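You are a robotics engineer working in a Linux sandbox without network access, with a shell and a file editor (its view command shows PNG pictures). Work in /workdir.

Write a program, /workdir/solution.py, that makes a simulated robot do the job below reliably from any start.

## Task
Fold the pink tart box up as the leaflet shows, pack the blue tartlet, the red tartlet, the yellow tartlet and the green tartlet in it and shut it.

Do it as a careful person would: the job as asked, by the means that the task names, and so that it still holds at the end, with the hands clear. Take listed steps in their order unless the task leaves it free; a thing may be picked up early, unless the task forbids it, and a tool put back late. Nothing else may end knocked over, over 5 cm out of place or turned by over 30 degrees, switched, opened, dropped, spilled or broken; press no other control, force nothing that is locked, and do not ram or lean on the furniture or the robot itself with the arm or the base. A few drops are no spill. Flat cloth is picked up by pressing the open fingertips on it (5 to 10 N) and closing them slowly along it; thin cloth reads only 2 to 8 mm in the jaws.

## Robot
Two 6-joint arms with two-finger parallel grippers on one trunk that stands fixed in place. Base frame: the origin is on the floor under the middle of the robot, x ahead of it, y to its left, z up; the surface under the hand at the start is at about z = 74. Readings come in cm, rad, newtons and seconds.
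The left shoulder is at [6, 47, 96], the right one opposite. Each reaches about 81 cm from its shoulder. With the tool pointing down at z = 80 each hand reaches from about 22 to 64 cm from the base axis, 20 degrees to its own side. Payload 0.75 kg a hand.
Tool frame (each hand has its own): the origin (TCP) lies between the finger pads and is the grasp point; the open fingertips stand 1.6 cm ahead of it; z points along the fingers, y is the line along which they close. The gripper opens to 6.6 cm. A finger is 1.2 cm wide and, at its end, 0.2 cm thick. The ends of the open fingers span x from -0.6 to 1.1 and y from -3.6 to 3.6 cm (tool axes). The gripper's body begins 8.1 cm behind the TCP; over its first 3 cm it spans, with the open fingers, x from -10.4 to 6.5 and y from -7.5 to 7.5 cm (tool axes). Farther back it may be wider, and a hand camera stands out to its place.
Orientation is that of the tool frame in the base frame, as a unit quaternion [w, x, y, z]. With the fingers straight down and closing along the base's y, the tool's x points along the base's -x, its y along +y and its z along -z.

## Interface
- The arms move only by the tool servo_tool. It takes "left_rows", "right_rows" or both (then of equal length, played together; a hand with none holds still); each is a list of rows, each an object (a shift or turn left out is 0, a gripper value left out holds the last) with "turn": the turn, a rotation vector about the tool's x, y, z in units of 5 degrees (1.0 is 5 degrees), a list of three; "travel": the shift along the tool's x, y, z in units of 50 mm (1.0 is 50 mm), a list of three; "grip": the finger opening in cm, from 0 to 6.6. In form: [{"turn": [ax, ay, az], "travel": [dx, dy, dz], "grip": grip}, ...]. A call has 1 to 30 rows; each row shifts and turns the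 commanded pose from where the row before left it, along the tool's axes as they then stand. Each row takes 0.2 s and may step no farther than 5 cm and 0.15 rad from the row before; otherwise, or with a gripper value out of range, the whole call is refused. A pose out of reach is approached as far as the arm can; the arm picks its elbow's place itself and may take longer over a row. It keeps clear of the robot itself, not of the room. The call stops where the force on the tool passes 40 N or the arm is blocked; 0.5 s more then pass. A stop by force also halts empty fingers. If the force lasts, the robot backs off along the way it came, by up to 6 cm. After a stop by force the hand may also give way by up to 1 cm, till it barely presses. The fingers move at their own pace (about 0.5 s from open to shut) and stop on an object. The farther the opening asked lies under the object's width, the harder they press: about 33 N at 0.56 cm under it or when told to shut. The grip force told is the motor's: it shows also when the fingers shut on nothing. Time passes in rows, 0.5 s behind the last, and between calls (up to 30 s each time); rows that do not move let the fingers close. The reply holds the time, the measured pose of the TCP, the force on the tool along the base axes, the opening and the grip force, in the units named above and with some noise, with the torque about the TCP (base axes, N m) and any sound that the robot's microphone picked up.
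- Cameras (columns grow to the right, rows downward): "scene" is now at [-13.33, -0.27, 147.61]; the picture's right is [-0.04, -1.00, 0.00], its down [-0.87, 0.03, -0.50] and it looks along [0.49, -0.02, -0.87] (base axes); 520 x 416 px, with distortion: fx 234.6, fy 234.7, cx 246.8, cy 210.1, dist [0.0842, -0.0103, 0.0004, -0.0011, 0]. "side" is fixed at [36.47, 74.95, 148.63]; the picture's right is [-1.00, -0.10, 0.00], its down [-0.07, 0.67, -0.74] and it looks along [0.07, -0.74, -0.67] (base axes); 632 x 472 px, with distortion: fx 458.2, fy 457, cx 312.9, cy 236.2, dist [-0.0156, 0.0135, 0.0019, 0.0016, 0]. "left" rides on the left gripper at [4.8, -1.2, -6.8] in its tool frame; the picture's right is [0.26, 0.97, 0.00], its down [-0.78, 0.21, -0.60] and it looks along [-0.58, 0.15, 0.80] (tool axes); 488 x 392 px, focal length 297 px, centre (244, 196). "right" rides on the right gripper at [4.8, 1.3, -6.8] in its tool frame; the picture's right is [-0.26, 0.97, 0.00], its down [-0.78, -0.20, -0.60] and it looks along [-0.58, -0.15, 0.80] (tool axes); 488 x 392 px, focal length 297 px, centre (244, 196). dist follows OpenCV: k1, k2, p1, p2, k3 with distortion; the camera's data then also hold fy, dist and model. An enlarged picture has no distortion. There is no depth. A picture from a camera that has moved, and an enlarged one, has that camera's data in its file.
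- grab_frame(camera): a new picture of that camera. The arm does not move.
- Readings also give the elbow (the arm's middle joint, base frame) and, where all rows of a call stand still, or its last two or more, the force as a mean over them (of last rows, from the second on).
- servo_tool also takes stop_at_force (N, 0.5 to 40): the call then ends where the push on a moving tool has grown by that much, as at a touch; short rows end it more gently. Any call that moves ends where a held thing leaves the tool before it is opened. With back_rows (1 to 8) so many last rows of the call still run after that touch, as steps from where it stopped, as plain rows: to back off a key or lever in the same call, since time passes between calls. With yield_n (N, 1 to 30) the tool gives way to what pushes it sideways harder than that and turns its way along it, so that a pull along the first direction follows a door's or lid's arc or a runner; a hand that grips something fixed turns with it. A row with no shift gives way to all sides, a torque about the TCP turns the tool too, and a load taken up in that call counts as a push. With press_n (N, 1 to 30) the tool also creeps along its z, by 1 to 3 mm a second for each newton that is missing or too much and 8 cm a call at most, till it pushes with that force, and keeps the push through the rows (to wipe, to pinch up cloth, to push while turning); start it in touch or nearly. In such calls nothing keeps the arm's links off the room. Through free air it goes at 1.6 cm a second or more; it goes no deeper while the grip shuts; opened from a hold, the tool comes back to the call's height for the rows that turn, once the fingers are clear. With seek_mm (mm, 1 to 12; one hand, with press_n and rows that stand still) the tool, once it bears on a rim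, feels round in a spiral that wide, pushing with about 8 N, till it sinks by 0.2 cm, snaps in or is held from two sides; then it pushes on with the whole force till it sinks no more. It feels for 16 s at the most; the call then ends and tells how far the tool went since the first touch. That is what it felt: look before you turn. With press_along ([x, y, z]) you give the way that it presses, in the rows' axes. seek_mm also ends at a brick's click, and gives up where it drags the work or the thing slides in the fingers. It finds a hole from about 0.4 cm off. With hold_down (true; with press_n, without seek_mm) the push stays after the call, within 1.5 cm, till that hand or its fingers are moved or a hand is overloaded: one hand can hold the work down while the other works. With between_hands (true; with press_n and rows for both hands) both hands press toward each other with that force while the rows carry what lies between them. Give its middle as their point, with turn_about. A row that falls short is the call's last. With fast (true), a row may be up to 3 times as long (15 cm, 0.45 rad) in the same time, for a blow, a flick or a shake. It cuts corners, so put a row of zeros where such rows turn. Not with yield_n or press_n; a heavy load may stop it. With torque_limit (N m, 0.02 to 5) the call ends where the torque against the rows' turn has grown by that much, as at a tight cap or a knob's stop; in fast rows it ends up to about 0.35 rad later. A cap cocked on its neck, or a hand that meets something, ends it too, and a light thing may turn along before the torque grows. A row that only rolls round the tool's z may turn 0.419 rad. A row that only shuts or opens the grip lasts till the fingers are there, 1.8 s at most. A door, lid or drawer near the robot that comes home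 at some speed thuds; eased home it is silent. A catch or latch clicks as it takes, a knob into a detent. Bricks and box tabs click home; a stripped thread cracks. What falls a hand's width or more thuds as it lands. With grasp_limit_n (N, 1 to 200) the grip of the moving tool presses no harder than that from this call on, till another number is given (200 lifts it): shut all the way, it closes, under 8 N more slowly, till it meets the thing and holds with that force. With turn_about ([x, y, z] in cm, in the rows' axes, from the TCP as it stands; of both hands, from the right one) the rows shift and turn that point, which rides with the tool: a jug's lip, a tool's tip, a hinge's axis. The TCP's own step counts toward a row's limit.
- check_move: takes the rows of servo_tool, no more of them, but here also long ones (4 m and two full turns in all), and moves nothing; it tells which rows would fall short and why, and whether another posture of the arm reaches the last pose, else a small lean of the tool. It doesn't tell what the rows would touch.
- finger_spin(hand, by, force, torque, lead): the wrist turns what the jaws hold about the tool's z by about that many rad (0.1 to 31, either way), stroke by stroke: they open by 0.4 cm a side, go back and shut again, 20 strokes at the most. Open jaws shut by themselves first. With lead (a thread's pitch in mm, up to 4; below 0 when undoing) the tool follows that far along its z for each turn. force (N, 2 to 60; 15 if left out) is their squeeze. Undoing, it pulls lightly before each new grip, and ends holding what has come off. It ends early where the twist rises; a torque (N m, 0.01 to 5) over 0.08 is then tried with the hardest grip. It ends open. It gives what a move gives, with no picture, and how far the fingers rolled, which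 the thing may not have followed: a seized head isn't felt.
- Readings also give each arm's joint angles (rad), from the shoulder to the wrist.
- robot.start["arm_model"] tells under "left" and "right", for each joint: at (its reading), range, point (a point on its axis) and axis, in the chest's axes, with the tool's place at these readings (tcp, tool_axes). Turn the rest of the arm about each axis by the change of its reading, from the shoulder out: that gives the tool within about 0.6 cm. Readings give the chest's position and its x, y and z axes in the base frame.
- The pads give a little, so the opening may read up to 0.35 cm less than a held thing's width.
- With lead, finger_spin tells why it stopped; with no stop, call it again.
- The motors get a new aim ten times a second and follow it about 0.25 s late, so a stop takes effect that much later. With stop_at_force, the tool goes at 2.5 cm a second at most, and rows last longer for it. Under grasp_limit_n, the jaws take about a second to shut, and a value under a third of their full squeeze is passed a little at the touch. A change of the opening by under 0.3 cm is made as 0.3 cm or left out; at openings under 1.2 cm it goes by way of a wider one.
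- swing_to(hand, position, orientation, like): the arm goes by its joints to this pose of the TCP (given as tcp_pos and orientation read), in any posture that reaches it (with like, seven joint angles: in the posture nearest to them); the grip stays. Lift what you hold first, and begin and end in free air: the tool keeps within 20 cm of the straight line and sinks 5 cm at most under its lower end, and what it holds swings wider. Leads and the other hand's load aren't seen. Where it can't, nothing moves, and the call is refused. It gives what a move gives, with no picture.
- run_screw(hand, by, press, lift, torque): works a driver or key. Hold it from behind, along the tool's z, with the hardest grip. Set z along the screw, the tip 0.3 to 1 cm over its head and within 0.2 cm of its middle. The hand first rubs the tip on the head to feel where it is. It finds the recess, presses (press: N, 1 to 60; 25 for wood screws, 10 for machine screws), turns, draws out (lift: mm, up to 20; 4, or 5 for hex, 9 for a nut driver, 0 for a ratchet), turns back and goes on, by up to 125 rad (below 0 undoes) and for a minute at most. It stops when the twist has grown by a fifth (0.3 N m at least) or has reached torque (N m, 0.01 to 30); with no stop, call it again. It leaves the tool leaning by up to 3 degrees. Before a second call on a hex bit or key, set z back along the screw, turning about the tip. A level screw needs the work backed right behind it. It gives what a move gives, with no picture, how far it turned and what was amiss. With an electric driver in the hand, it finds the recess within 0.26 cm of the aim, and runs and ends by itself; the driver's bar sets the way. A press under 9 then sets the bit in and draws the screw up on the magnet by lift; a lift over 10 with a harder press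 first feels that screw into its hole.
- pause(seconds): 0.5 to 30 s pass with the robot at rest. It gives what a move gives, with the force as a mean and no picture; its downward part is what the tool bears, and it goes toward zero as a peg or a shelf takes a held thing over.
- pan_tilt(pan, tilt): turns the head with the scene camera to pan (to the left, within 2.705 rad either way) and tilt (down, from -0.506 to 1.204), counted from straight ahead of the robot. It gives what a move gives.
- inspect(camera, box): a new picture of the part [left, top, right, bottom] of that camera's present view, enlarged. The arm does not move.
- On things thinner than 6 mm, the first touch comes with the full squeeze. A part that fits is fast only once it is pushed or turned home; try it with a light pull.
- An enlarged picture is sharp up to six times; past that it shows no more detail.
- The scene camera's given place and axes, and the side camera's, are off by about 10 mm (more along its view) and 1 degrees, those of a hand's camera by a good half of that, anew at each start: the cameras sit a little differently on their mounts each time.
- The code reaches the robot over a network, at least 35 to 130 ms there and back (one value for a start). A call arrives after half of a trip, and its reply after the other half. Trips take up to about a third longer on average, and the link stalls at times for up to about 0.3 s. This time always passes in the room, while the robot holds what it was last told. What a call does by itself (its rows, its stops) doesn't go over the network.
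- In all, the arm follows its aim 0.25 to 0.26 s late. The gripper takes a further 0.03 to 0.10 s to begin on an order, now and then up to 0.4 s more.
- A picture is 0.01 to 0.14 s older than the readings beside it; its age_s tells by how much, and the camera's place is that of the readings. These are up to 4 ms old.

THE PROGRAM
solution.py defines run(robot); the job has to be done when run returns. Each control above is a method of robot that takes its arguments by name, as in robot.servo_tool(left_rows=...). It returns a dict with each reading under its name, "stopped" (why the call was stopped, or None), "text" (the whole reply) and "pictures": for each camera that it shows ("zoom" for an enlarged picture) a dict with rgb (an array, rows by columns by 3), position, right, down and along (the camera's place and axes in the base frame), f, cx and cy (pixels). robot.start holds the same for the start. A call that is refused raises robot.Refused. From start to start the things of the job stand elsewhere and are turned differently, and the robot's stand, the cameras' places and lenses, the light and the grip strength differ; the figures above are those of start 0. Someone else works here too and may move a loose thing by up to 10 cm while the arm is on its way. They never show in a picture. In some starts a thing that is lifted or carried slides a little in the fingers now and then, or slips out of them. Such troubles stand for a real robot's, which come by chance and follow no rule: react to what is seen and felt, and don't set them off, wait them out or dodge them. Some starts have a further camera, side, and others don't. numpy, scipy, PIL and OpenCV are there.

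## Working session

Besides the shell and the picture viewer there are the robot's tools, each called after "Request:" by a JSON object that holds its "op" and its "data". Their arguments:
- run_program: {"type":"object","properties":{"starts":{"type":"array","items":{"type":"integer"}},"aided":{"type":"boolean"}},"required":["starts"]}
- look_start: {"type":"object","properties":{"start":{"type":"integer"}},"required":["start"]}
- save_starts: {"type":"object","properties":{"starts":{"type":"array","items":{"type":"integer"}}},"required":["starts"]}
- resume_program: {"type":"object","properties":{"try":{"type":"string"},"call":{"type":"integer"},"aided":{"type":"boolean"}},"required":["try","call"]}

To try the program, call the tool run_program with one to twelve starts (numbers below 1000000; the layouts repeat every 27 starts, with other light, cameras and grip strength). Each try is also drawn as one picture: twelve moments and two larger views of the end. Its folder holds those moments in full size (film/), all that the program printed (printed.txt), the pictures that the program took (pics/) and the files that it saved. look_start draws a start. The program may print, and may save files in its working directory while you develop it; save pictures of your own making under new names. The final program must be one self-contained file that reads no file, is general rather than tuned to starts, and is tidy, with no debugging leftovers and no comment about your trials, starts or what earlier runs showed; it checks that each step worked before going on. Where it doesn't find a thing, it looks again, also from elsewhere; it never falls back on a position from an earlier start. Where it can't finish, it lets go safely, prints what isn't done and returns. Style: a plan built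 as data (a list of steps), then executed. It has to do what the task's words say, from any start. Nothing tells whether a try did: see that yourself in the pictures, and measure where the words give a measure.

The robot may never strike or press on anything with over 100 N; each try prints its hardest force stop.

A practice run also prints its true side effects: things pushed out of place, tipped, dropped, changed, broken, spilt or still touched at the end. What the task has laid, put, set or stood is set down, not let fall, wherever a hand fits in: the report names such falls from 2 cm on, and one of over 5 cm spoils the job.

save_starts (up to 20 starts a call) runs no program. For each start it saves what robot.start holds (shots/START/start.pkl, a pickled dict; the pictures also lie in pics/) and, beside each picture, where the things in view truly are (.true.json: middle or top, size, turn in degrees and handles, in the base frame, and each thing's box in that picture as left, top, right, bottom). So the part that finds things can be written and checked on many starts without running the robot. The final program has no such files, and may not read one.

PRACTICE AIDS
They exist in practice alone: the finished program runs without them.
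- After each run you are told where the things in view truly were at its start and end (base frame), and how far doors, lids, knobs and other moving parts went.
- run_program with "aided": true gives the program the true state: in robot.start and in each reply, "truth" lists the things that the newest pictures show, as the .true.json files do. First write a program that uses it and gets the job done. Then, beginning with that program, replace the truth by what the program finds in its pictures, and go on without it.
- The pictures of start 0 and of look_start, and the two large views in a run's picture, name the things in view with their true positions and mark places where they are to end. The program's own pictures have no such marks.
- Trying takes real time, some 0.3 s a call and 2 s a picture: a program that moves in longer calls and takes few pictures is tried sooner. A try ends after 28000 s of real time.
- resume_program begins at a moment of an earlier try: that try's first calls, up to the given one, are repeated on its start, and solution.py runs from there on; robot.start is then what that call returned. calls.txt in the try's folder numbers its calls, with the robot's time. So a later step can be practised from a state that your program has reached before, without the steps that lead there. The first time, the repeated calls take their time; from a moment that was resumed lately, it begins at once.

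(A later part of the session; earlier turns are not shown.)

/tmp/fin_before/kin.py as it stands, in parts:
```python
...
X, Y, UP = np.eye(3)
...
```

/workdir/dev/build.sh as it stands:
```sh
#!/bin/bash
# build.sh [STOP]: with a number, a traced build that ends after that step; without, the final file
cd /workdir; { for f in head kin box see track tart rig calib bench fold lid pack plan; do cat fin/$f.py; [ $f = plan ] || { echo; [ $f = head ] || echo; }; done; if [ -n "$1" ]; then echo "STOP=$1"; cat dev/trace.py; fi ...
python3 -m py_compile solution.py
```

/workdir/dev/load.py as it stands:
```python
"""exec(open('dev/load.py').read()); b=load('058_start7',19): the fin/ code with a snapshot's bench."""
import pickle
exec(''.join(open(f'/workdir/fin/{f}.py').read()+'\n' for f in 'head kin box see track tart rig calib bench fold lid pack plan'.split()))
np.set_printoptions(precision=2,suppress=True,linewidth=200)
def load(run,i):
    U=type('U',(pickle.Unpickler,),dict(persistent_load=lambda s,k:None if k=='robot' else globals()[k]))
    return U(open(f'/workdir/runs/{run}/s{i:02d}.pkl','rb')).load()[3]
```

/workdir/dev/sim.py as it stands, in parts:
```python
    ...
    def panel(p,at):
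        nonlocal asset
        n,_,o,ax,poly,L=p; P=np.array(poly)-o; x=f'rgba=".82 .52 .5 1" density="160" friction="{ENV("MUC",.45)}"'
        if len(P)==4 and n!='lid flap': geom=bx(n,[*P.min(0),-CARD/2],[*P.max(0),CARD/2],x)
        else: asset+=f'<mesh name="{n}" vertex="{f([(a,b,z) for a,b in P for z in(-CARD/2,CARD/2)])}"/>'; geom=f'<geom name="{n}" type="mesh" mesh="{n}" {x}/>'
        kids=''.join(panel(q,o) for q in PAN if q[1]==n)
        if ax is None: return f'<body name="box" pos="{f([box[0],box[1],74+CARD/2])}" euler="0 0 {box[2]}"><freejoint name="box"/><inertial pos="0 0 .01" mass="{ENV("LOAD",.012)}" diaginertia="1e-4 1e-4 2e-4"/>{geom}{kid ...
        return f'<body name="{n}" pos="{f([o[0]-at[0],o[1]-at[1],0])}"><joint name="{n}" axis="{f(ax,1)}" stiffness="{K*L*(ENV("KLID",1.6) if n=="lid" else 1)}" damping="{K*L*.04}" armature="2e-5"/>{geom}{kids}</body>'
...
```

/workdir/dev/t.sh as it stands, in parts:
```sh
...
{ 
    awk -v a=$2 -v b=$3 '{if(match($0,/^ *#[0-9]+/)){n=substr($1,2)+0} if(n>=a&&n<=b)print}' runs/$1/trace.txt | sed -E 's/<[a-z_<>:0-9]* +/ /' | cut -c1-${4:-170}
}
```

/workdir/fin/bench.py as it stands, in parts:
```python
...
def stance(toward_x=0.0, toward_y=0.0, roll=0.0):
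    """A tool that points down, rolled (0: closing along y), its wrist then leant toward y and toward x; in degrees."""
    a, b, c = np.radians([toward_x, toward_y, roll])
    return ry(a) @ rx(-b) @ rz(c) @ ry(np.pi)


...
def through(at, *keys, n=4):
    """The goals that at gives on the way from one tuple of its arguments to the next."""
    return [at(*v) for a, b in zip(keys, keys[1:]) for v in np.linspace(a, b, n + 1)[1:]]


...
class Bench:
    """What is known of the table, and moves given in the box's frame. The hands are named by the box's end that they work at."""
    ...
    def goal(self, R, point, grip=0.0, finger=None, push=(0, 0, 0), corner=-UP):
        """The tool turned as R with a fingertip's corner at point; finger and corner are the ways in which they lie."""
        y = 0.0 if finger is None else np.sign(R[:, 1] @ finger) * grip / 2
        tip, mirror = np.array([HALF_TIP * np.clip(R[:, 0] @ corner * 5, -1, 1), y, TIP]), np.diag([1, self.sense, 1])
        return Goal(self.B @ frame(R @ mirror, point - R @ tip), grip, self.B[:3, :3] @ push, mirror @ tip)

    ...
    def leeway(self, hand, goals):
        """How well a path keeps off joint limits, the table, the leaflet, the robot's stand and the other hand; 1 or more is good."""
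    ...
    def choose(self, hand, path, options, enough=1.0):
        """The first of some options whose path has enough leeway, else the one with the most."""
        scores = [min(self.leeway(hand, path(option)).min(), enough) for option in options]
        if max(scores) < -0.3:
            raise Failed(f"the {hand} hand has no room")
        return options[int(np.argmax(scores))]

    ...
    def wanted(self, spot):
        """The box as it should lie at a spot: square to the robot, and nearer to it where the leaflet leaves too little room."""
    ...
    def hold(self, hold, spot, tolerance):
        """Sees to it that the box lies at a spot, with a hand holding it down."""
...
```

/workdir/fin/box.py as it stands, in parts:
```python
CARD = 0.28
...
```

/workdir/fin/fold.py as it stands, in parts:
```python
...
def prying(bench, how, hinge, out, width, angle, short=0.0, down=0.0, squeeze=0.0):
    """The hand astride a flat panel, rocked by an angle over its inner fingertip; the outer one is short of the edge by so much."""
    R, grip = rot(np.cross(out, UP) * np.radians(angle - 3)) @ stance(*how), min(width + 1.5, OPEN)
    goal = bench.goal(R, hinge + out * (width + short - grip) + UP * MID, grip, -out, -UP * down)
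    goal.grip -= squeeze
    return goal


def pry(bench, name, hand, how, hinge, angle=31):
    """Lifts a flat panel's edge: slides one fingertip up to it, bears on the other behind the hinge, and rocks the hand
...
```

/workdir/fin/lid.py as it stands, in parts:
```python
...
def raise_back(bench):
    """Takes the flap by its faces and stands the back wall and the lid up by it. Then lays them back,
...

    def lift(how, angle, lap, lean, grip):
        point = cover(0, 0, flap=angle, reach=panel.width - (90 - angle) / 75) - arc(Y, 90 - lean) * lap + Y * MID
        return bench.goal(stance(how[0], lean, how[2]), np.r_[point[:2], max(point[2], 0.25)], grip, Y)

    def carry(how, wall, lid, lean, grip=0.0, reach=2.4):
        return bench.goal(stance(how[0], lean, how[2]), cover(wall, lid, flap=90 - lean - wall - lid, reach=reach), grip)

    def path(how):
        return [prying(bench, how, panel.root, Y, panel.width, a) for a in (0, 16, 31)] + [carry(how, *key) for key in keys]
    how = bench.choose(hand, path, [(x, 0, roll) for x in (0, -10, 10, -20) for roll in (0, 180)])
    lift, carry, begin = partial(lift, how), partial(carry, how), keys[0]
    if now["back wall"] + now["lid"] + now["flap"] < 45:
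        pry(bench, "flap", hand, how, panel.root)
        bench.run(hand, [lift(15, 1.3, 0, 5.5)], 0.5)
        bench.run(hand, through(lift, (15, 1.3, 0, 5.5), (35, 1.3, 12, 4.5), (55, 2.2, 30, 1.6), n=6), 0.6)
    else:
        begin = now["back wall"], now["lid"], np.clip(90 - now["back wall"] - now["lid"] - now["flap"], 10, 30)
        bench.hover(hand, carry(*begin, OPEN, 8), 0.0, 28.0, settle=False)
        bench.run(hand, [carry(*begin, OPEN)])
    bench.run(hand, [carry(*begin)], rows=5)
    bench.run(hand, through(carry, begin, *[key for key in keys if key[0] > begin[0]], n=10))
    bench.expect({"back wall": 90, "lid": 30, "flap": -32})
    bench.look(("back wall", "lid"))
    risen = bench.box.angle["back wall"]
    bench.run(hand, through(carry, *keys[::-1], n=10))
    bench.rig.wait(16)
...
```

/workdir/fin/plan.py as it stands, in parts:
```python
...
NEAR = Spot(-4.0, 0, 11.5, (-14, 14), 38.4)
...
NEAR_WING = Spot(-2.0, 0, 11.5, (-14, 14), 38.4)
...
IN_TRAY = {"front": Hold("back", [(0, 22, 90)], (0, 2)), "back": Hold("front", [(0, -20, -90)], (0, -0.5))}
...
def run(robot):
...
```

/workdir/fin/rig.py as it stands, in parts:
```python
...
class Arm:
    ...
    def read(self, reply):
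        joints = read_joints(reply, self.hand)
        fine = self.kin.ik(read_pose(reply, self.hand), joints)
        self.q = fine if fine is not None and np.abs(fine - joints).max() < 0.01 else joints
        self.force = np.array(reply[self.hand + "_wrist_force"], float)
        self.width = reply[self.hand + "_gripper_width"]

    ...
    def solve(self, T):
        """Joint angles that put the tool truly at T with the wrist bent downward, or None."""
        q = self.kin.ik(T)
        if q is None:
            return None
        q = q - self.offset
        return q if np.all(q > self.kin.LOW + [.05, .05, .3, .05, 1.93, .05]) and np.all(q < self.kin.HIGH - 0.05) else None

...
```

```bash
cd /workdir; python3 - <<'E'
p='fin/lid.py'; s=open(p).read()
a=s.index('    def lift(how, angle'); b=s.index('    def carry(how, wall')
s=s[:a]+'''    def scoop(how, short, lean, grip):
        return bench.goal(stance(how[0], lean, how[2]), panel.root + Y * (panel.width - short) + UP * 0.35, grip, Y)

'''+s[b:]
a=s.index('    def path(how):'); b=s.index('    else:\n        begin = now')
s=s[:a]+'''    def path(how):
        rocking = [prying(bench, how, panel.root, Y, panel.width, a) for a in (0, 16, 31)]
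        return rocking + [scoop(how, -0.6, 30, 4)] + [carry(how, *key) for key in keys]
    how = bench.choose(hand, path, [(x, 0, roll) for x in (0, -10, 10, -20) for roll in (0, 180)])
    scoop, carry, begin = partial(scoop, how), partial(carry, how), (0, 3, 30)
    if now["back wall"] + now["lid"] + now["flap"] < 45:
        pry(bench, "flap", hand, how, panel.root)
        bench.run(hand, through(scoop, (-0.6, 0, 6.3), (-0.6, 30, 4)))
        bench.run(hand, [scoop(1.0, 30, 4), carry(*begin, 1.6)], 0.4)
'''+s[b:]
open(p,'w').write(s)
E
sed -n 1,45p fin/lid.py; dev/build.sh 99; (time K=0.011 LOAD=.1 NOEW=1 BOX="(39.8,-4,0.026)" TO=16 python3 dev/sim.py 25) 2>&1 | tail -22 | cut -c1-150
```

```text
def cover(wall, lid, along=15.3, flap=0.0, reach=0.0):
    """A point of the lid or its flap, with the back wall, the lid and the flap each raised by their angle."""
    return np.array([0, 8.16, MID]) + arc(Y, wall) * 5.7 + arc(Y, wall + lid) * along + arc(Y, wall + lid + flap) * reach


def raise_back(bench):
    """Takes the flap by its faces and stands the back wall and the lid up by it. Then lays them back,
    since the table has to back the lid while its wings and its flap are turned in."""
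    hand, panel, now = bench.back, PANELS["flap"], bench.box.angle
    keys = [(0, 0, 30), (20, 12, 25), (55, 24, 15), (92, 29, 10)]

    def scoop(how, short, lean, grip):
        return bench.goal(stance(how[0], lean, how[2]), panel.root + Y * (panel.width - short) + UP * 0.35, grip, Y)

    def carry(how, wall, lid, lean, grip=0.0, reach=2.4):
        return bench.goal(stance(how[0], lean, how[2]), cover(wall, lid, flap=90 - lean - wall - lid, reach=reach), grip)

    def path(how):
        rocking = [prying(bench, how, panel.root, Y, panel.width, a) for a in (0, 16, 31)]
        return rocking + [scoop(how, -0.6, 30, 4)] + [carry(how, *key) for key in keys]
    how = bench.choose(hand, path, [(x, 0, roll) for x in (0, -10, 10, -20) for roll in (0, 180)])
    scoop, carry, begin = partial(scoop, how), partial(carry, how), (0, 3, 30)
    if now["back wall"] + now["lid"] + now["flap"] < 45:
        pry(bench, "flap", hand, how, panel.root)
        bench.run(hand, through(scoop, (-0.6, 0, 6.3), (-0.6, 30, 4)))
        bench.run(hand, [scoop(1.0, 30, 4), carry(*begin, 1.6)], 0.4)
    else:
        begin = now["back wall"], now["lid"], np.clip(90 - now["back wall"] - now["lid"] - now["flap"], 10, 30)
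        bench.hover(hand, carry(*begin, OPEN, 8), 0.0, 28.0, settle=False)
        bench.run(hand, [carry(*begin, OPEN)])
    bench.run(hand, [carry(*begin)], rows=5)
    bench.run(hand, through(carry, begin, *[key for key in keys if key[0] > begin[0]], n=10))
    bench.expect({"back wall": 90, "lid": 30, "flap": -32})
    bench.look(("back wall", "lid"))
    risen = bench.box.angle["back wall"]
    bench.run(hand, through(carry, *keys[::-1], n=10))
    bench.rig.wait(16)
    bench.run(hand, [carry(*keys[0], 3.0), carry(*keys[0], 5.0, 8)], rows=4)
    bench.park(hand)
    bench.expect({"back wall": 2, "lid": 4, "flap": 30})
    bench.look(("back wall", "lid"), ("flap",))
    if risen < 80 or bench.box.angle["back wall"] + bench.box.angle["lid"] > 18:
        raise Failed("the lid did not follow the hand")


3 #39 t74 y the blank square  39.8,-4.0,2 
4 #52 t74 skip  39.8,-4.0,2 
5 #53 t129 ld up the far side  fs=93(93) 39.7,-4.1,1 
6 #85 t171 d up the near side  ns=90(90) 39.7,-4.1,1 
7 #108 t203  the far front ear  ffe=90(90) 39.7,-4.1,1 
8 #123 t234 the near front ear  nfe=88(88) 39.7,-4.0,1 
9 #138 t291 n the far back ear  fbe=91(91) 39.6,-3.9,1 
10 #163 t322  the near back ear  nbe=89(89) 39.6,-3.9,1 
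11 #178 t392  up the front wall  frw=36(36) 39.6,-3.9,1 
   #218 servo_tool ['heard: a click']
12 #208 t443  and lock its tabs  frw=90(90) wt=90(90) iw=90(90) bw=0(0) 39.6,-3.8,1 
   #241 servo_tool ['STOP force']
   FAILED a move was cut short: force @ slide:1087<hold:1115<carry_out:196
13 #233 t547 k wall and the lid  bw=0(0) lid=2(2) 39.9,-2.6,2 
14 #277 t639 rease the far wing  fw=94(94) 40.4,-2.3,5 
15 #322 t682 ease the near wing  nw=95(95) 40.4,-2.4,4 
16 #346 t706 crease the flap  flap=55(55) 40.3,-2.5,4 
== sim 25 time 706 calls 360 pics 0 real 125

real	2m5.321s
user	2m5.314s
sys	0m0.129s
```

```bash
cd /workdir; grep -n "#24[0-1]" /tmp/sim25_0/trace.txt | cut -c1-250; sed -n '/^#25[0-9]/,/^13 /p' /tmp/sim25_0/trace.txt | sed -E 's/<[a-z_<>:0-9]* +/ /' | cut -c1-170 | tail -22; cat > /tmp/lw.py <<'E'
exec(open('/workdir/dev/load.py').read())
import sys
class Done(Exception): pass
for s in (324,325,331,335,344,350):
  for name,spot in(('NEAR',NEAR),('NEAR_WING',NEAR_WING)):
    b=load('065_start%d'%s,13); b.box.flat='base'; b.box=b.wanted(spot); hold=IN_TRAY['back']
    a=b.arm[b.front]; a.aim=a.solve(b.goal(stance(*hold.stances[0]),[*hold.point,CARD]).at); a.grip=0
    def choose(hand,path,options,enough=1.):
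        how=Bench.choose(b,hand,path,options); print(s,name,b.box.place.round(1),how,b.leeway(hand,path(how)).round(1)); raise Done
    b.choose=choose
    try: raise_back(b)
    except Done: pass
E
python3 /tmp/lw.py
```

```text
218:   #241 servo_tool ['STOP force']
220:#241 slide:1087<hold:1115<carry_out:196  R 0.1,0.1,0.5 e0.0,0.0,0.0 g-0.00 P0 F0 | box=39.7,-3.7,1 | Rfp-box:32 Rfm-box:4
#254 slide:1087 R 0.3,1.1,0.5 e0.2,-0.5,0.0 g-0.01 P14 F16 | box=39.9,-2.7,1 | Rfp-box:30 Rfm-box:4
   choose (-10, 0, 0) [ 1.2  0.7  8.6 12.6  1.7  2.  22.5 10.4]
#256 travel:972 L 0.4,31.3,10.5 e0.0,-0.0,0.0 g6.29 P0 F0 |  | Rfp-box:16
#257 hover:999 L 0.4,31.3,1.2 e0.0,-0.0,0.0 g6.29 P0 F0 |  | Rfp-box:16
#258 pry:1147 L 0.4,31.3,0.2 e0.0,0.7,0.1 g6.27 P6 F10 |  | Rfp-box:15 Lfp-table:9 Lfm-lid:8
#259 pry:1149 L 0.4,31.3,0.2 e0.0,0.7,0.1 g6.28 P10 F14 |  | Lfp-table:7 Lfm-lid:8 Rfp-box:15
#260 pry:1152 L 0.4,31.0,0.4 e0.1,0.5,0.0 g5.79 P10 F13 | flap=5 | Lfp-table:10 Lfm-lid:13 Rfp-box:15 Lfp-lf:5
#261 pry:1152 L 0.5,31.0,0.8 e0.1,0.5,0.0 g5.72 P10 F12 | flap=13 | Lfp-lf:7 Lfm-lid:12 Rfp-box:15
#262 pry:1152 L 0.5,31.2,1.6 e0.1,1.1,-0.3 g4.53 P10 F9 | flap=31 | Lfp-lf:11 Lfm-lid:16 Rfp-box:15 Lfm-lf:8
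#263 pry:1153 | flap=30 | Lfp-lf:11 Lfm-lf:8 Rfp-box:15
#264 pry:1155 L 0.3,30.8,1.9 e-0.1,-0.1,0.1 g6.28 P1 F2 | flap=11 | Lfp-lf:11 Lfm-lf:8 Rfp-box:15 Lfm-lid:5
#265 pry:1156 L 0.4,31.2,0.4 e0.0,-0.1,0.1 g6.29 P0 F0 |  | Lfm-lid:3 Rfp-box:15
#266 raise_back:1385 L 0.2,32.7,1.6 e-0.0,-0.1,0.0 g4.00 P0 F0 |  | Rfp-box:15
#267 raise_back:1386 L 1.0,31.2,3.1 e0.6,0.8,0.0 g1.62 P0 F3 | lid=4 flap=35 | Rfp-box:15 Lfp-lf:3
#268 raise_back:1391 L 0.9,30.5,3.4 e0.5,0.1,0.3 g0.35 P0 F3 | lid=5 flap=51 | Lfp-lf:16 Rfp-box:15 Lfm-lf:18
#269 raise_back:1392 L 0.9,1.0,21.6 e0.5,0.5,0.2 g0.28 P0 F2 | bw=87 lid=33 flap=-34 | Lfp-lf:16 Lfm-lf:18 Rfp-box:20
#271 raise_back:1396 L 0.8,30.6,2.5 e0.4,0.2,0.2 g0.34 P0 F3 | bw=0 lid=1 flap=55 | Lfp-lf:16 Lfm-lf:18 Rfp-box:15
#272 raise_back:1397 | lid=0 flap=56 box=39.9,-2.6,2 | Lfp-lf:16 Lfm-lf:18 Rfp-box:15
#273 raise_back:1398 L 0.4,33.1,7.2 e-0.0,-0.1,0.1 g5.00 P0 F0 | lid=2 flap=29 | Lfp-lf:2 Rfp-box:14
#274 rise:957 L 0.4,33.1,22.7 e-0.0,-0.1,0.1 g5.00 P0 F0 |  | Rfp-box:14
#275 travel:972 L -6.6,44.5,22.5 e-0.0,-0.1,0.1 g5.00 P0 F0 |  | Rfp-box:14
13 #233 t547 k wall and the lid  bw=0(0) lid=2(2) 39.9,-2.6,2 
324 NEAR [39.8 -4.   0. ] (-20, 0, 0) [ 0.6  1.   5.7  9.2  2.1  1.9 16.  27.2]
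324 NEAR_WING [39.8 -2.   0. ] (-10, 0, 0) [ 1.2  0.9  8.7 12.6  2.1  2.  21.9 25. ]
325 NEAR [39.8 -4.   0. ] (-20, 0, 0) [ 0.7  1.   5.8  9.1  2.1  1.9 16.  24.3]
325 NEAR_WING [39.8 -2.   0. ] (-10, 0, 0) [ 1.3  0.9  8.8 12.8  2.1  2.  21.9 21.7]
331 NEAR [39.8  4.   3.1] (-20, 0, 0) [ 0.6  1.   5.6  9.6  2.1  1.9 16.  18.8]
331 NEAR_WING [39.8  2.   3.1] (-10, 0, 0) [ 1.1  0.9  8.6 12.3  2.1  2.  21.9 16.1]
335 NEAR [39.8  4.   3.1] (-20, 0, 0) [ 0.7  1.   5.4  9.1  2.1  1.9 16.  26.4]
335 NEAR_WING [39.8  2.   3.1] (-10, 0, 0) [ 1.2  0.9  8.5 12.7  2.1  2.  21.9 23.7]
344 NEAR [38.8 -4.   0. ] (-20, 0, 0) [ 0.7  1.1  5.2  9.2  2.1  1.9 14.2 15.3]
344 NEAR_WING [38.8 -2.   0. ] (-10, 0, 0) [ 1.2  1.   8.3 12.1  2.1  2.  20.1 13. ]
350 NEAR [39.8 -4.   0. ] (-20, 0, 0) [ 0.7  1.   5.2  9.   2.1  1.9 16.  25.4]
350 NEAR_WING [39.8 -2.   0. ] (-10, 0, 0) [ 1.2  0.9  8.2 12.9  2.1  2.  21.9 22.7]
```

Request:
{"op": "run_program", "data": {"starts": [351,353,355,356,357,358,360,363,367,371,374,375], "aided": true}}

```text
start 351: the program ran to its end; ended at 1405 s after 695 calls; force stops 0; side effects: none; picture: runs/066_start351/film.png
truly, at the start (base frame, cm): pink tart box middle [41.4, -17.4, 74.1], turned -6.0 degrees; blue tartlet middle [41.5, 23.2, 75.4], turned -20.0 degrees; pink tart box inside top [41.4, -17.2, 74.3], turned -6.0 degrees; red tartlet middle [43.9, 36.4, 75.4], turned 59.0 degrees; yellow tartlet middle [28.6, -50.3, 75.4], turned -179.0 degrees; green tartlet middle [59.4, -36.7, 75.4], turned -41.0 degrees; pink tart box left lid wing middle [33.7, 5.4, 74.1], turned to 0.0 degrees (shut 90.0, open 0.0); pink tart box lid middle [43.5, 4.0, 74.1], turned to 0.0 degrees (shut 90.0, open 0.0); pink tart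 box left back ear middle [31.5, -5.6, 74.1], turned to 0.0 degrees (shut 90.0, open 0.0); pink tart box lid flap middle [44.5, 14.0, 74.1], turned to 0.0 degrees (shut 90.0, open 0.0); pink tart box back wall middle [42.5, -6.4, 74.1], turned to -0.0 degrees (shut 90.0, open 0.0); pink tart box right lid wing middle [53.4, 3.4, 74.1], turned to 0.0 degrees (shut 90.0, open 0.0); pink tart box wall top middle [40.0, -31.5, 74.1], turned to -0.0 degrees (shut 90.0, open 0.0); pink tart box inner wall middle [39.7, -34.7, 74.1], turned to -0.0 degrees (shut 90.0, open 0.0); pink tart box front wall middle [40.3, -28.4, 74.1], turned to -0.0 degrees (shut 90.0, open 0.0); pink tart box left front ear middle [29.4, -27.0, 74.1], turned to -0.0 degrees (shut 90.0, open 0.0)
truly, at the end (base frame, cm): pink tart box middle [41.0, -3.6, 74.1], turned 0.0 degrees; blue tartlet middle [44.0, -5.7, 75.7], turned -85.0 degrees; pink tart box inside top [41.0, -3.4, 74.3], turned 0.0 degrees; red tartlet middle [37.6, -5.9, 75.7], turned 54.0 degrees; green tartlet middle [44.2, 0.6, 75.7], turned -10.0 degrees; pink tart box wall top middle [41.0, -11.4, 79.8], turned to 93.1 degrees (shut 90.0, open 0.0); pink tart box left front ear middle [35.8, -11.4, 77.0], turned to 89.6 degrees (shut 90.0, open 0.0); pink tart box front wall middle [41.0, -11.8, 77.0], turned to 89.5 degrees (shut 90.0, open 0.0); pink tart box inner wall middle [41.0, -11.1, 77.0], turned to 86.2 degrees (shut 90.0, open 0.0); pink tart box lid flap middle [41.0, -10.6, 76.8], turned to 85.2 degrees (shut 90.0, open 0.0); pink tart box right front ear middle [46.2, -11.4, 77.0], turned to 89.6 degrees (shut 90.0, open 0.0); pink tart box left side middle [32.9, -3.6, 77.0], turned to 90.5 degrees (shut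 90.0, open 0.0); pink tart box lid middle [41.0, -2.9, 79.5], turned to 94.5 degrees (shut 90.0, open 0.0); pink tart box left back ear middle [35.8, 4.2, 77.0], turned to 89.6 degrees (shut 90.0, open 0.0); pink tart box left lid wing middle [33.3, -3.2, 77.3], turned to 89.9 degrees (shut 90.0, open 0.0); pink tart box back wall middle [40.9, 4.7, 77.0], turned to 87.9 degrees (shut 90.0, open 0.0)
truly, parts that move: pink tart box left lid wing turns from 90 (shut) to 0 (open) degrees: 0 at the start, 0 to 164 on the way, 89.9 at the end; pink tart box lid turns from 90 (shut) to 0 (open) degrees: 0 at the start, -0.4 to 94.5 on the way, 94.5 at the end; pink tart box left back ear turns from 90 (shut) to 0 (open) degrees: 0 at the start, -60.7 to 154.8 on the way, 89.6 at the end; pink tart box lid flap turns from 90 (shut) to 0 (open) degrees: 0 at the start, -29.6 to 122.5 on the way, 85.2 at the end; pink tart box back wall turns from 90 (shut) to 0 (open) degrees: -0 at the start, -1 to 90.5 on the way, 87.9 at the end; pink tart box right lid wing turns from 90 (shut) to 0 (open) degrees: 0 at the start, 0 to 162.8 on the way, 95.6 at the end; pink tart box wall top turns from 90 (shut) to 0 (open) degrees: -0 at the start, -2.8 to 94.4 on the way, 93.1 at the end; pink tart box inner wall turns from 90 (shut) to 0 (open) degrees: -0 at the start, -0 to 127.9 on the way, 86.2 at the end

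start 353: the program ran to its end; ended at 1346 s after 669 calls; force stops 0; side effects: none; picture: runs/066_start353/film.png
truly, at the start (base frame, cm): pink tart box middle [45.0, 8.9, 74.1], turned -35.0 degrees; blue tartlet middle [37.8, 38.3, 75.4], turned 127.0 degrees; pink tart box inside top [45.1, 9.1, 74.3], turned -35.0 degrees; red tartlet middle [56.2, 46.1, 75.4], turned -152.0 degrees; yellow tartlet middle [32.4, -28.7, 75.4], turned -178.0 degrees; green tartlet middle [47.2, -22.0, 75.4], turned -22.0 degrees; pink tart box inner wall middle [35.1, -5.3, 74.1], turned to -0.0 degrees (shut 90.0, open 0.0); pink tart box wall top middle [36.9, -2.7, 74.1], turned to -0.0 degrees (shut 90.0, open 0.0); pink tart box front wall middle [38.7, -0.1, 74.1], turned to -0.0 degrees (shut 90.0, open 0.0); pink tart box left back ear middle [42.2, 24.0, 74.1], turned to 0.0 degrees (shut 90.0, open 0.0); pink tart box right front ear middle [47.9, -6.2, 74.1], turned to -0.0 degrees (shut 90.0, open 0.0); pink tart box left front ear middle [29.9, 6.4, 74.1], turned to -0.0 degrees (shut 90.0, open 0.0); pink tart box left lid wing middle [49.4, 32.5, 74.1], turned to 0.0 degrees (shut 90.0, open 0.0); pink tart box left side middle [36.0, 15.2, 74.1], turned to -0.0 degrees (shut 90.0, open 0.0); pink tart box back wall middle [51.3, 18.0, 74.1], turned to -0.0 degrees (shut 90.0, open 0.0); pink tart box lid middle [57.4, 26.6, 74.1], turned to 0.0 degrees (shut 90.0, open 0.0)
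truly, at the end (base frame, cm): pink tart box middle [39.4, -4.0, 74.1], turned 1.0 degrees; blue tartlet middle [42.3, -5.3, 75.7], turned 35.0 degrees; pink tart box inside top [39.4, -3.8, 74.3], turned 1.0 degrees; red tartlet middle [36.4, -5.5, 75.7], turned 78.0 degrees; yellow tartlet middle [36.2, 0.6, 75.7], turned -81.0 degrees; green tartlet middle [42.3, 0.6, 75.7], turned -2.0 degrees; pink tart box wall top middle [39.5, -11.8, 79.8], turned to 92.9 degrees (shut 90.0, open 0.0); pink tart box left front ear middle [34.3, -11.9, 77.0], turned to 89.6 degrees (shut 90.0, open 0.0); pink tart box front wall middle [39.6, -12.1, 77.0], turned to 89.5 degrees (shut 90.0, open 0.0); pink tart box inner wall middle [39.5, -11.4, 77.0], turned to 86.4 degrees (shut 90.0, open 0.0); pink tart box lid flap middle [39.5, -11.0, 76.8], turned to 85.4 degrees (shut 90.0, open 0.0); pink tart box right front ear middle [44.8, -11.7, 77.0], turned to 89.6 degrees (shut 90.0, open 0.0); pink tart box left back ear middle [34.1, 3.8, 77.0], turned to 90.0 degrees (shut 90.0, open 0.0); pink tart box back wall middle [39.3, 4.3, 77.0], turned to 88.0 degrees (shut 90.0, open 0.0); pink tart box left side middle [31.3, -4.1, 77.0], turned to 89.7 degrees (shut 90.0, open 0.0); pink tart box left lid wing middle [31.7, -3.6, 77.3], turned to 89.2 degrees (shut 90.0, open 0.0)
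truly, parts that move: pink tart box inner wall turns from 90 (shut) to 0 (open) degrees: -0 at the start, -0 to 135.8 on the way, 86.4 at the end; pink tart box wall top turns from 90 (shut) to 0 (open) degrees: -0 at the start, -2.6 to 94.3 on the way, 92.9 at the end; pink tart box front wall turns from 90 (shut) to 0 (open) degrees: -0 at the start, -0.2 to 90.5 on the way, 89.5 at the end; pink tart box left back ear turns from 90 (shut) to 0 (open) degrees: 0 at the start, -49.4 to 154.2 on the way, 90 at the end; pink tart box right front ear turns from 90 (shut) to 0 (open) degrees: -0 at the start, -71.2 to 156.3 on the way, 89.6 at the end; pink tart box left front ear turns from 90 (shut) to 0 (open) degrees: -0 at the start, -49.5 to 156.4 on the way, 89.6 at the end; pink tart box left lid wing turns from 90 (shut) to 0 (open) degrees: 0 at the start, 0 to 162.7 on the way, 89.2 at the end; pink tart box left side turns from 90 (shut) to 0 (open) degrees: -0 at the start, -0 to 152.3 on the way, 89.7 at the end

start 355: the program ran to its end; ended at 1275 s after 645 calls; force stops 0; side effects: none; picture: runs/066_start355/film.png
truly, at the start (base frame, cm): pink tart box middle [39.1, -6.8, 74.1], turned 12.0 degrees; blue tartlet middle [36.4, 34.4, 75.4], turned 40.0 degrees; pink tart box inside top [39.1, -6.7, 74.3], turned 12.0 degrees; red tartlet middle [64.5, 27.6, 75.4], turned 126.0 degrees; yellow tartlet middle [31.5, -34.9, 75.4], turned 177.0 degrees; green tartlet middle [60.1, -18.1, 75.4], turned -158.0 degrees; pink tart box front wall middle [41.5, -17.6, 74.1], turned to -0.0 degrees (shut 90.0, open 0.0); pink tart box wall top middle [42.2, -20.7, 74.1], turned to -0.0 degrees (shut 90.0, open 0.0); pink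 tart box left front ear middle [30.7, -19.7, 74.1], turned to -0.0 degrees (shut 90.0, open 0.0); pink tart box inner wall middle [42.8, -23.8, 74.1], turned to -0.0 degrees (shut 90.0, open 0.0); pink tart box left side middle [28.4, -9.2, 74.1], turned to -0.0 degrees (shut 90.0, open 0.0); pink tart box lid middle [34.5, 14.2, 74.1], turned to 0.0 degrees (shut 90.0, open 0.0); pink tart box right front ear middle [52.2, -15.0, 74.1], turned to -0.0 degrees (shut 90.0, open 0.0); pink tart box lid flap middle [32.4, 24.0, 74.1], turned to 0.0 degrees (shut 90.0, open 0.0); pink tart box left lid wing middle [24.8, 12.4, 74.1], turned to 0.0 degrees (shut 90.0, open 0.0); pink tart box right lid wing middle [44.1, 16.7, 74.1], turned to 0.0 degrees (shut 90.0, open 0.0)
truly, at the end (base frame, cm): pink tart box middle [39.8, -4.2, 74.1], turned -1.0 degrees; blue tartlet middle [36.8, -6.0, 75.7], turned -17.0 degrees; pink tart box inside top [39.8, -4.0, 74.3], turned -1.0 degrees; red tartlet middle [43.0, -6.3, 75.7], turned 101.0 degrees; yellow tartlet middle [43.3, 0.1, 75.7], turned 165.0 degrees; green tartlet middle [36.9, 0.0, 75.7], turned -47.0 degrees; pink tart box wall top middle [39.6, -12.0, 79.8], turned to 92.7 degrees (shut 90.0, open 0.0); pink tart box left front ear middle [34.4, -11.9, 77.0], turned to 89.6 degrees (shut 90.0, open 0.0); pink tart box front wall middle [39.6, -12.4, 77.0], turned to 89.5 degrees (shut 90.0, open 0.0); pink tart box inner wall middle [39.6, -11.6, 77.0], turned to 86.6 degrees (shut 90.0, open 0.0); pink tart box lid flap middle [39.6, -11.2, 76.9], turned to 85.7 degrees (shut 90.0, open 0.0); pink tart box right front ear middle [44.8, -12.1, 77.0], turned to 89.6 degrees (shut 90.0, open 0.0); pink tart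 box left back ear middle [34.8, 3.8, 77.0], turned to 90.0 degrees (shut 90.0, open 0.0); pink tart box left side middle [31.7, -4.0, 77.0], turned to 90.1 degrees (shut 90.0, open 0.0); pink tart box back wall middle [40.0, 4.1, 77.0], turned to 88.0 degrees (shut 90.0, open 0.0); pink tart box lid middle [39.8, -3.5, 79.6], turned to 94.1 degrees (shut 90.0, open 0.0)
truly, parts that move: pink tart box front wall turns from 90 (shut) to 0 (open) degrees: -0 at the start, -0.2 to 90.5 on the way, 89.5 at the end; pink tart box wall top turns from 90 (shut) to 0 (open) degrees: -0 at the start, -2.1 to 94.7 on the way, 92.7 at the end; pink tart box left front ear turns from 90 (shut) to 0 (open) degrees: -0 at the start, -66.9 to 154.1 on the way, 89.6 at the end; pink tart box inner wall turns from 90 (shut) to 0 (open) degrees: -0 at the start, -0 to 133.2 on the way, 86.6 at the end; pink tart box left side turns from 90 (shut) to 0 (open) degrees: -0 at the start, -0 to 157.6 on the way, 90.1 at the end; pink tart box lid turns from 90 (shut) to 0 (open) degrees: 0 at the start, -0.3 to 94.1 on the way, 94.1 at the end; pink tart box right front ear turns from 90 (shut) to 0 (open) degrees: -0 at the start, -65.7 to 154.1 on the way, 89.6 at the end; pink tart box lid flap turns from 90 (shut) to 0 (open) degrees: 0 at the start, -42.8 to 123.3 on the way, 85.7 at the end

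start 356: the program ran to its end; ended at 1384 s after 683 calls; force stops 0; side effects: none; picture: runs/066_start356/film.png
truly, at the start (base frame, cm): pink tart box middle [46.9, 3.8, 74.1], turned 170.0 degrees; blue tartlet middle [35.7, 35.2, 75.4], turned 0.0 degrees; pink tart box inside top [46.9, 3.7, 74.3], turned 170.0 degrees; red tartlet middle [44.4, 37.9, 75.4], turned 57.0 degrees; yellow tartlet middle [40.8, -37.3, 75.4], turned -173.0 degrees; green tartlet middle [69.0, -29.9, 75.4], turned -154.0 degrees; pink tart box right front ear middle [38.0, 16.3, 74.1], turned to -0.0 degrees (shut 90.0, open 0.0); pink tart box right side middle [36.1, 5.7, 74.1], turned to -0.0 degrees (shut 90.0, open 0.0); pink tart box front wall middle [48.8, 14.7, 74.1], turned to -0.0 degrees (shut 90.0, open 0.0); pink tart box wall top middle [49.4, 17.8, 74.1], turned to -0.0 degrees (shut 90.0, open 0.0); pink tart box inner wall middle [49.9, 20.9, 74.1], turned to -0.0 degrees (shut 90.0, open 0.0); pink tart box right back ear middle [34.2, -4.9, 74.1], turned to 0.0 degrees (shut 90.0, open 0.0); pink tart box left front ear middle [59.6, 12.5, 74.1], turned to -0.0 degrees (shut 90.0, open 0.0); pink tart box right lid wing middle [33.4, -16.0, 74.1], turned to 0.0 degrees (shut 90.0, open 0.0); pink tart box back wall middle [45.0, -7.0, 74.1], turned to -0.0 degrees (shut 90.0, open 0.0); pink tart box left side middle [57.8, 1.9, 74.1], turned to -0.0 degrees (shut 90.0, open 0.0)
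truly, at the end (base frame, cm): pink tart box middle [39.2, 3.9, 74.1], turned 180.0 degrees; blue tartlet middle [36.2, -0.6, 75.7], turned -124.0 degrees; pink tart box inside top [39.2, 3.7, 74.3], turned 180.0 degrees; red tartlet middle [42.1, -0.3, 75.7], turned 29.0 degrees; yellow tartlet middle [42.0, 5.5, 75.7], turned 177.0 degrees; green tartlet middle [35.2, 6.0, 75.7], turned -42.0 degrees; pink tart box wall top middle [39.2, 11.7, 79.8], turned to 92.9 degrees (shut 90.0, open 0.0); pink tart box right front ear middle [34.0, 11.7, 77.0], turned to 89.6 degrees (shut 90.0, open 0.0); pink tart box front wall middle [39.2, 12.1, 77.0], turned to 89.5 degrees (shut 90.0, open 0.0); pink tart box inner wall middle [39.2, 11.3, 77.0], turned to 86.4 degrees (shut 90.0, open 0.0); pink tart box lid flap middle [39.2, 10.9, 76.8], turned to 85.3 degrees (shut 90.0, open 0.0); pink tart box left front ear middle [44.4, 11.7, 77.0], turned to 89.6 degrees (shut 90.0, open 0.0); pink tart box right back ear middle [33.9, -3.9, 77.0], turned to 89.7 degrees (shut 90.0, open 0.0); pink tart box back wall middle [39.1, -4.4, 77.0], turned to 87.9 degrees (shut 90.0, open 0.0); pink tart box right side middle [31.0, 3.9, 77.0], turned to 90.0 degrees (shut 90.0, open 0.0); pink tart box lid middle [39.2, 3.2, 79.5], turned to 94.5 degrees (shut 90.0, open 0.0)
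truly, parts that move: pink tart box right front ear turns from 90 (shut) to 0 (open) degrees: -0 at the start, -59.4 to 152.9 on the way, 89.6 at the end; pink tart box right side turns from 90 (shut) to 0 (open) degrees: -0 at the start, -0 to 155.1 on the way, 90 at the end; pink tart box front wall turns from 90 (shut) to 0 (open) degrees: -0 at the start, -0.2 to 90.6 on the way, 89.5 at the end; pink tart box wall top turns from 90 (shut) to 0 (open) degrees: -0 at the start, -2.6 to 94.1 on the way, 92.9 at the end; pink tart box inner wall turns from 90 (shut) to 0 (open) degrees: -0 at the start, -0 to 136.5 on the way, 86.4 at the end; pink tart box right back ear turns from 90 (shut) to 0 (open) degrees: 0 at the start, -59.4 to 154.2 on the way, 89.7 at the end; pink tart box left front ear turns from 90 (shut) to 0 (open) degrees: -0 at the start, -70 to 156.8 on the way, 89.6 at the end; pink tart box right lid wing turns from 90 (shut) to 0 (open) degrees: 0 at the start, 0 to 166.7 on the way, 91 at the end

start 357: the program ran to its end; ended at 1810 s after 761 calls; force stops 0; side effects: none; picture: runs/066_start357/film.png
truly, at the start (base frame, cm): pink tart box middle [41.7, 8.2, 74.1], turned 31.0 degrees; blue tartlet middle [44.3, 40.6, 75.4], turned 88.0 degrees; pink tart box inside top [41.6, 8.3, 74.3], turned 31.0 degrees; red tartlet middle [46.7, 50.9, 75.4], turned 143.0 degrees; yellow tartlet middle [49.5, -25.4, 75.4], turned -178.0 degrees; green tartlet middle [57.3, -12.8, 75.4], turned 0.0 degrees; pink tart box left front ear middle [37.8, -6.7, 74.1], turned to -0.0 degrees (shut 90.0, open 0.0); pink tart box left side middle [32.2, 2.6, 74.1], turned to -0.0 degrees (shut 90.0, open 0.0); pink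 tart box front wall middle [47.4, -1.3, 74.1], turned to -0.0 degrees (shut 90.0, open 0.0); pink tart box wall top middle [49.0, -4.0, 74.1], turned to -0.0 degrees (shut 90.0, open 0.0); pink tart box inner wall middle [50.6, -6.7, 74.1], turned to -0.0 degrees (shut 90.0, open 0.0); pink tart box left back ear middle [26.8, 11.8, 74.1], turned to 0.0 degrees (shut 90.0, open 0.0); pink tart box back wall middle [36.1, 17.7, 74.1], turned to -0.0 degrees (shut 90.0, open 0.0); pink tart box lid middle [30.7, 26.7, 74.1], turned to -0.0 degrees (shut 90.0, open 0.0); pink tart box right front ear middle [56.7, 4.6, 74.1], turned to -0.0 degrees (shut 90.0, open 0.0); pink tart box right side middle [51.2, 13.8, 74.1], turned to -0.0 degrees (shut 90.0, open 0.0)
truly, at the end (base frame, cm): pink tart box middle [39.5, -0.5, 74.1], turned 1.0 degrees; blue tartlet middle [44.3, 40.6, 75.4], turned 88.0 degrees; pink tart box inside top [39.5, -0.3, 74.3], turned 1.0 degrees; red tartlet middle [46.7, 50.9, 75.4], turned 143.0 degrees; yellow tartlet middle [49.1, -32.8, 75.4], turned 174.0 degrees; green tartlet middle [39.1, -32.7, 75.4], turned 39.0 degrees; pink tart box lid flap middle [38.8, 30.7, 76.6], turned to 22.1 degrees (shut 90.0, open 0.0); pink tart box left lid wing middle [29.1, 21.1, 74.9], turned to 0.8 degrees (shut 90.0, open 0.0); pink tart box lid middle [39.0, 21.0, 74.9], turned to 4.4 degrees (shut 90.0, open 0.0); pink tart box right lid wing middle [46.4, 21.3, 77.1], turned to 96.8 degrees (shut 90.0, open 0.0); pink tart box wall top middle [39.6, -8.4, 79.9], turned to 86.3 degrees (shut 90.0, open 0.0); pink tart box left front ear middle [34.4, -8.5, 77.1], turned to 89.6 degrees (shut 90.0, open 0.0); pink tart box front wall middle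 [39.6, -8.7, 77.0], turned to 89.5 degrees (shut 90.0, open 0.0); pink tart box inner wall middle [39.6, -8.0, 77.1], turned to 93.0 degrees (shut 90.0, open 0.0); pink tart box back wall middle [39.2, 10.5, 74.2], turned to 0.6 degrees (shut 90.0, open 0.0); pink tart box left back ear middle [34.0, 7.2, 77.1], turned to 90.3 degrees (shut 90.0, open 0.0)
truly, parts that move: pink tart box left front ear turns from 90 (shut) to 0 (open) degrees: -0 at the start, -36.6 to 156.4 on the way, 89.6 at the end; pink tart box left side turns from 90 (shut) to 0 (open) degrees: -0 at the start, -0 to 149 on the way, 89 at the end; pink tart box front wall turns from 90 (shut) to 0 (open) degrees: -0 at the start, -0.1 to 90.5 on the way, 89.5 at the end; pink tart box wall top turns from 90 (shut) to 0 (open) degrees: -0 at the start, -0 to 89 on the way, 86.3 at the end; pink tart box inner wall turns from 90 (shut) to 0 (open) degrees: -0 at the start, -0 to 125.6 on the way, 93 at the end; pink tart box left back ear turns from 90 (shut) to 0 (open) degrees: 0 at the start, -36.5 to 153.9 on the way, 90.3 at the end; pink tart box back wall turns from 90 (shut) to 0 (open) degrees: -0 at the start, -0.4 to 90.5 on the way, 0.6 at the end; pink tart box lid turns from 90 (shut) to 0 (open) degrees: -0 at the start, -0.4 to 6.1 on the way, 4.4 at the end

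start 358: the program ran to its end; ended at 1214 s after 629 calls; force stops 0; side effects: none; picture: runs/066_start358/film.png
truly, at the start (base frame, cm): pink tart box middle [32.3, -4.8, 74.1], turned 168.0 degrees; blue tartlet middle [28.4, 22.9, 75.4], turned -155.0 degrees; pink tart box inside top [32.2, -5.0, 74.3], turned 168.0 degrees; red tartlet middle [56.6, 16.4, 75.4], turned 98.0 degrees; yellow tartlet middle [52.8, -35.3, 75.4], turned -115.0 degrees; green tartlet middle [28.9, -51.6, 75.4], turned -130.0 degrees; pink tart box front wall middle [34.5, 6.0, 74.1], turned to -0.0 degrees (shut 90.0, open 0.0); pink tart box wall top middle [35.2, 9.1, 74.1], turned to -0.0 degrees (shut 90.0, open 0.0); pink tart box inner wall middle [35.8, 12.2, 74.1], turned to -0.0 degrees (shut 90.0, open 0.0); pink tart box left front ear middle [45.2, 3.5, 74.1], turned to -0.0 degrees (shut 90.0, open 0.0); pink tart box right front ear middle [23.7, 8.0, 74.1], turned to -0.0 degrees (shut 90.0, open 0.0); pink tart box left side middle [43.1, -7.0, 74.1], turned to -0.0 degrees (shut 90.0, open 0.0); pink tart box right side middle [21.5, -2.5, 74.1], turned to -0.0 degrees (shut 90.0, open 0.0); pink tart box left lid wing middle [37.5, -28.2, 74.1], turned to 0.0 degrees (shut 90.0, open 0.0); pink tart box left back ear middle [40.8, -17.6, 74.1], turned to 0.0 degrees (shut 90.0, open 0.0); pink tart box lid middle [27.9, -25.9, 74.1], turned to 0.0 degrees (shut 90.0, open 0.0)
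truly, at the end (base frame, cm): pink tart box middle [40.1, 4.2, 74.1], turned 177.0 degrees; blue tartlet middle [37.2, 0.4, 75.7], turned -72.0 degrees; pink tart box inside top [40.1, 4.1, 74.3], turned 177.0 degrees; red tartlet middle [42.9, 0.1, 75.7], turned 67.0 degrees; yellow tartlet middle [43.3, 5.5, 75.7], turned -83.0 degrees; green tartlet middle [37.2, 6.2, 75.7], turned -59.0 degrees; pink tart box wall top middle [40.5, 12.1, 79.8], turned to 92.7 degrees (shut 90.0, open 0.0); pink tart box right front ear middle [35.3, 12.3, 77.0], turned to 89.6 degrees (shut 90.0, open 0.0); pink tart box front wall middle [40.5, 12.4, 77.0], turned to 89.5 degrees (shut 90.0, open 0.0); pink tart box inner wall middle [40.5, 11.7, 77.0], turned to 86.6 degrees (shut 90.0, open 0.0); pink tart box lid flap middle [40.4, 11.3, 77.1], turned to 86.3 degrees (shut 90.0, open 0.0); pink tart box left front ear middle [45.7, 11.8, 77.0], turned to 89.6 degrees (shut 90.0, open 0.0); pink tart box right side middle [31.9, 4.7, 77.0], turned to 89.9 degrees (shut 90.0, open 0.0); pink tart box right lid wing middle [32.3, 4.2, 77.4], turned to 88.6 degrees (shut 90.0, open 0.0); pink tart box lid middle [40.0, 3.5, 79.6], turned to 93.5 degrees (shut 90.0, open 0.0); pink tart box back wall middle [39.7, -4.0, 77.0], turned to 87.9 degrees (shut 90.0, open 0.0)
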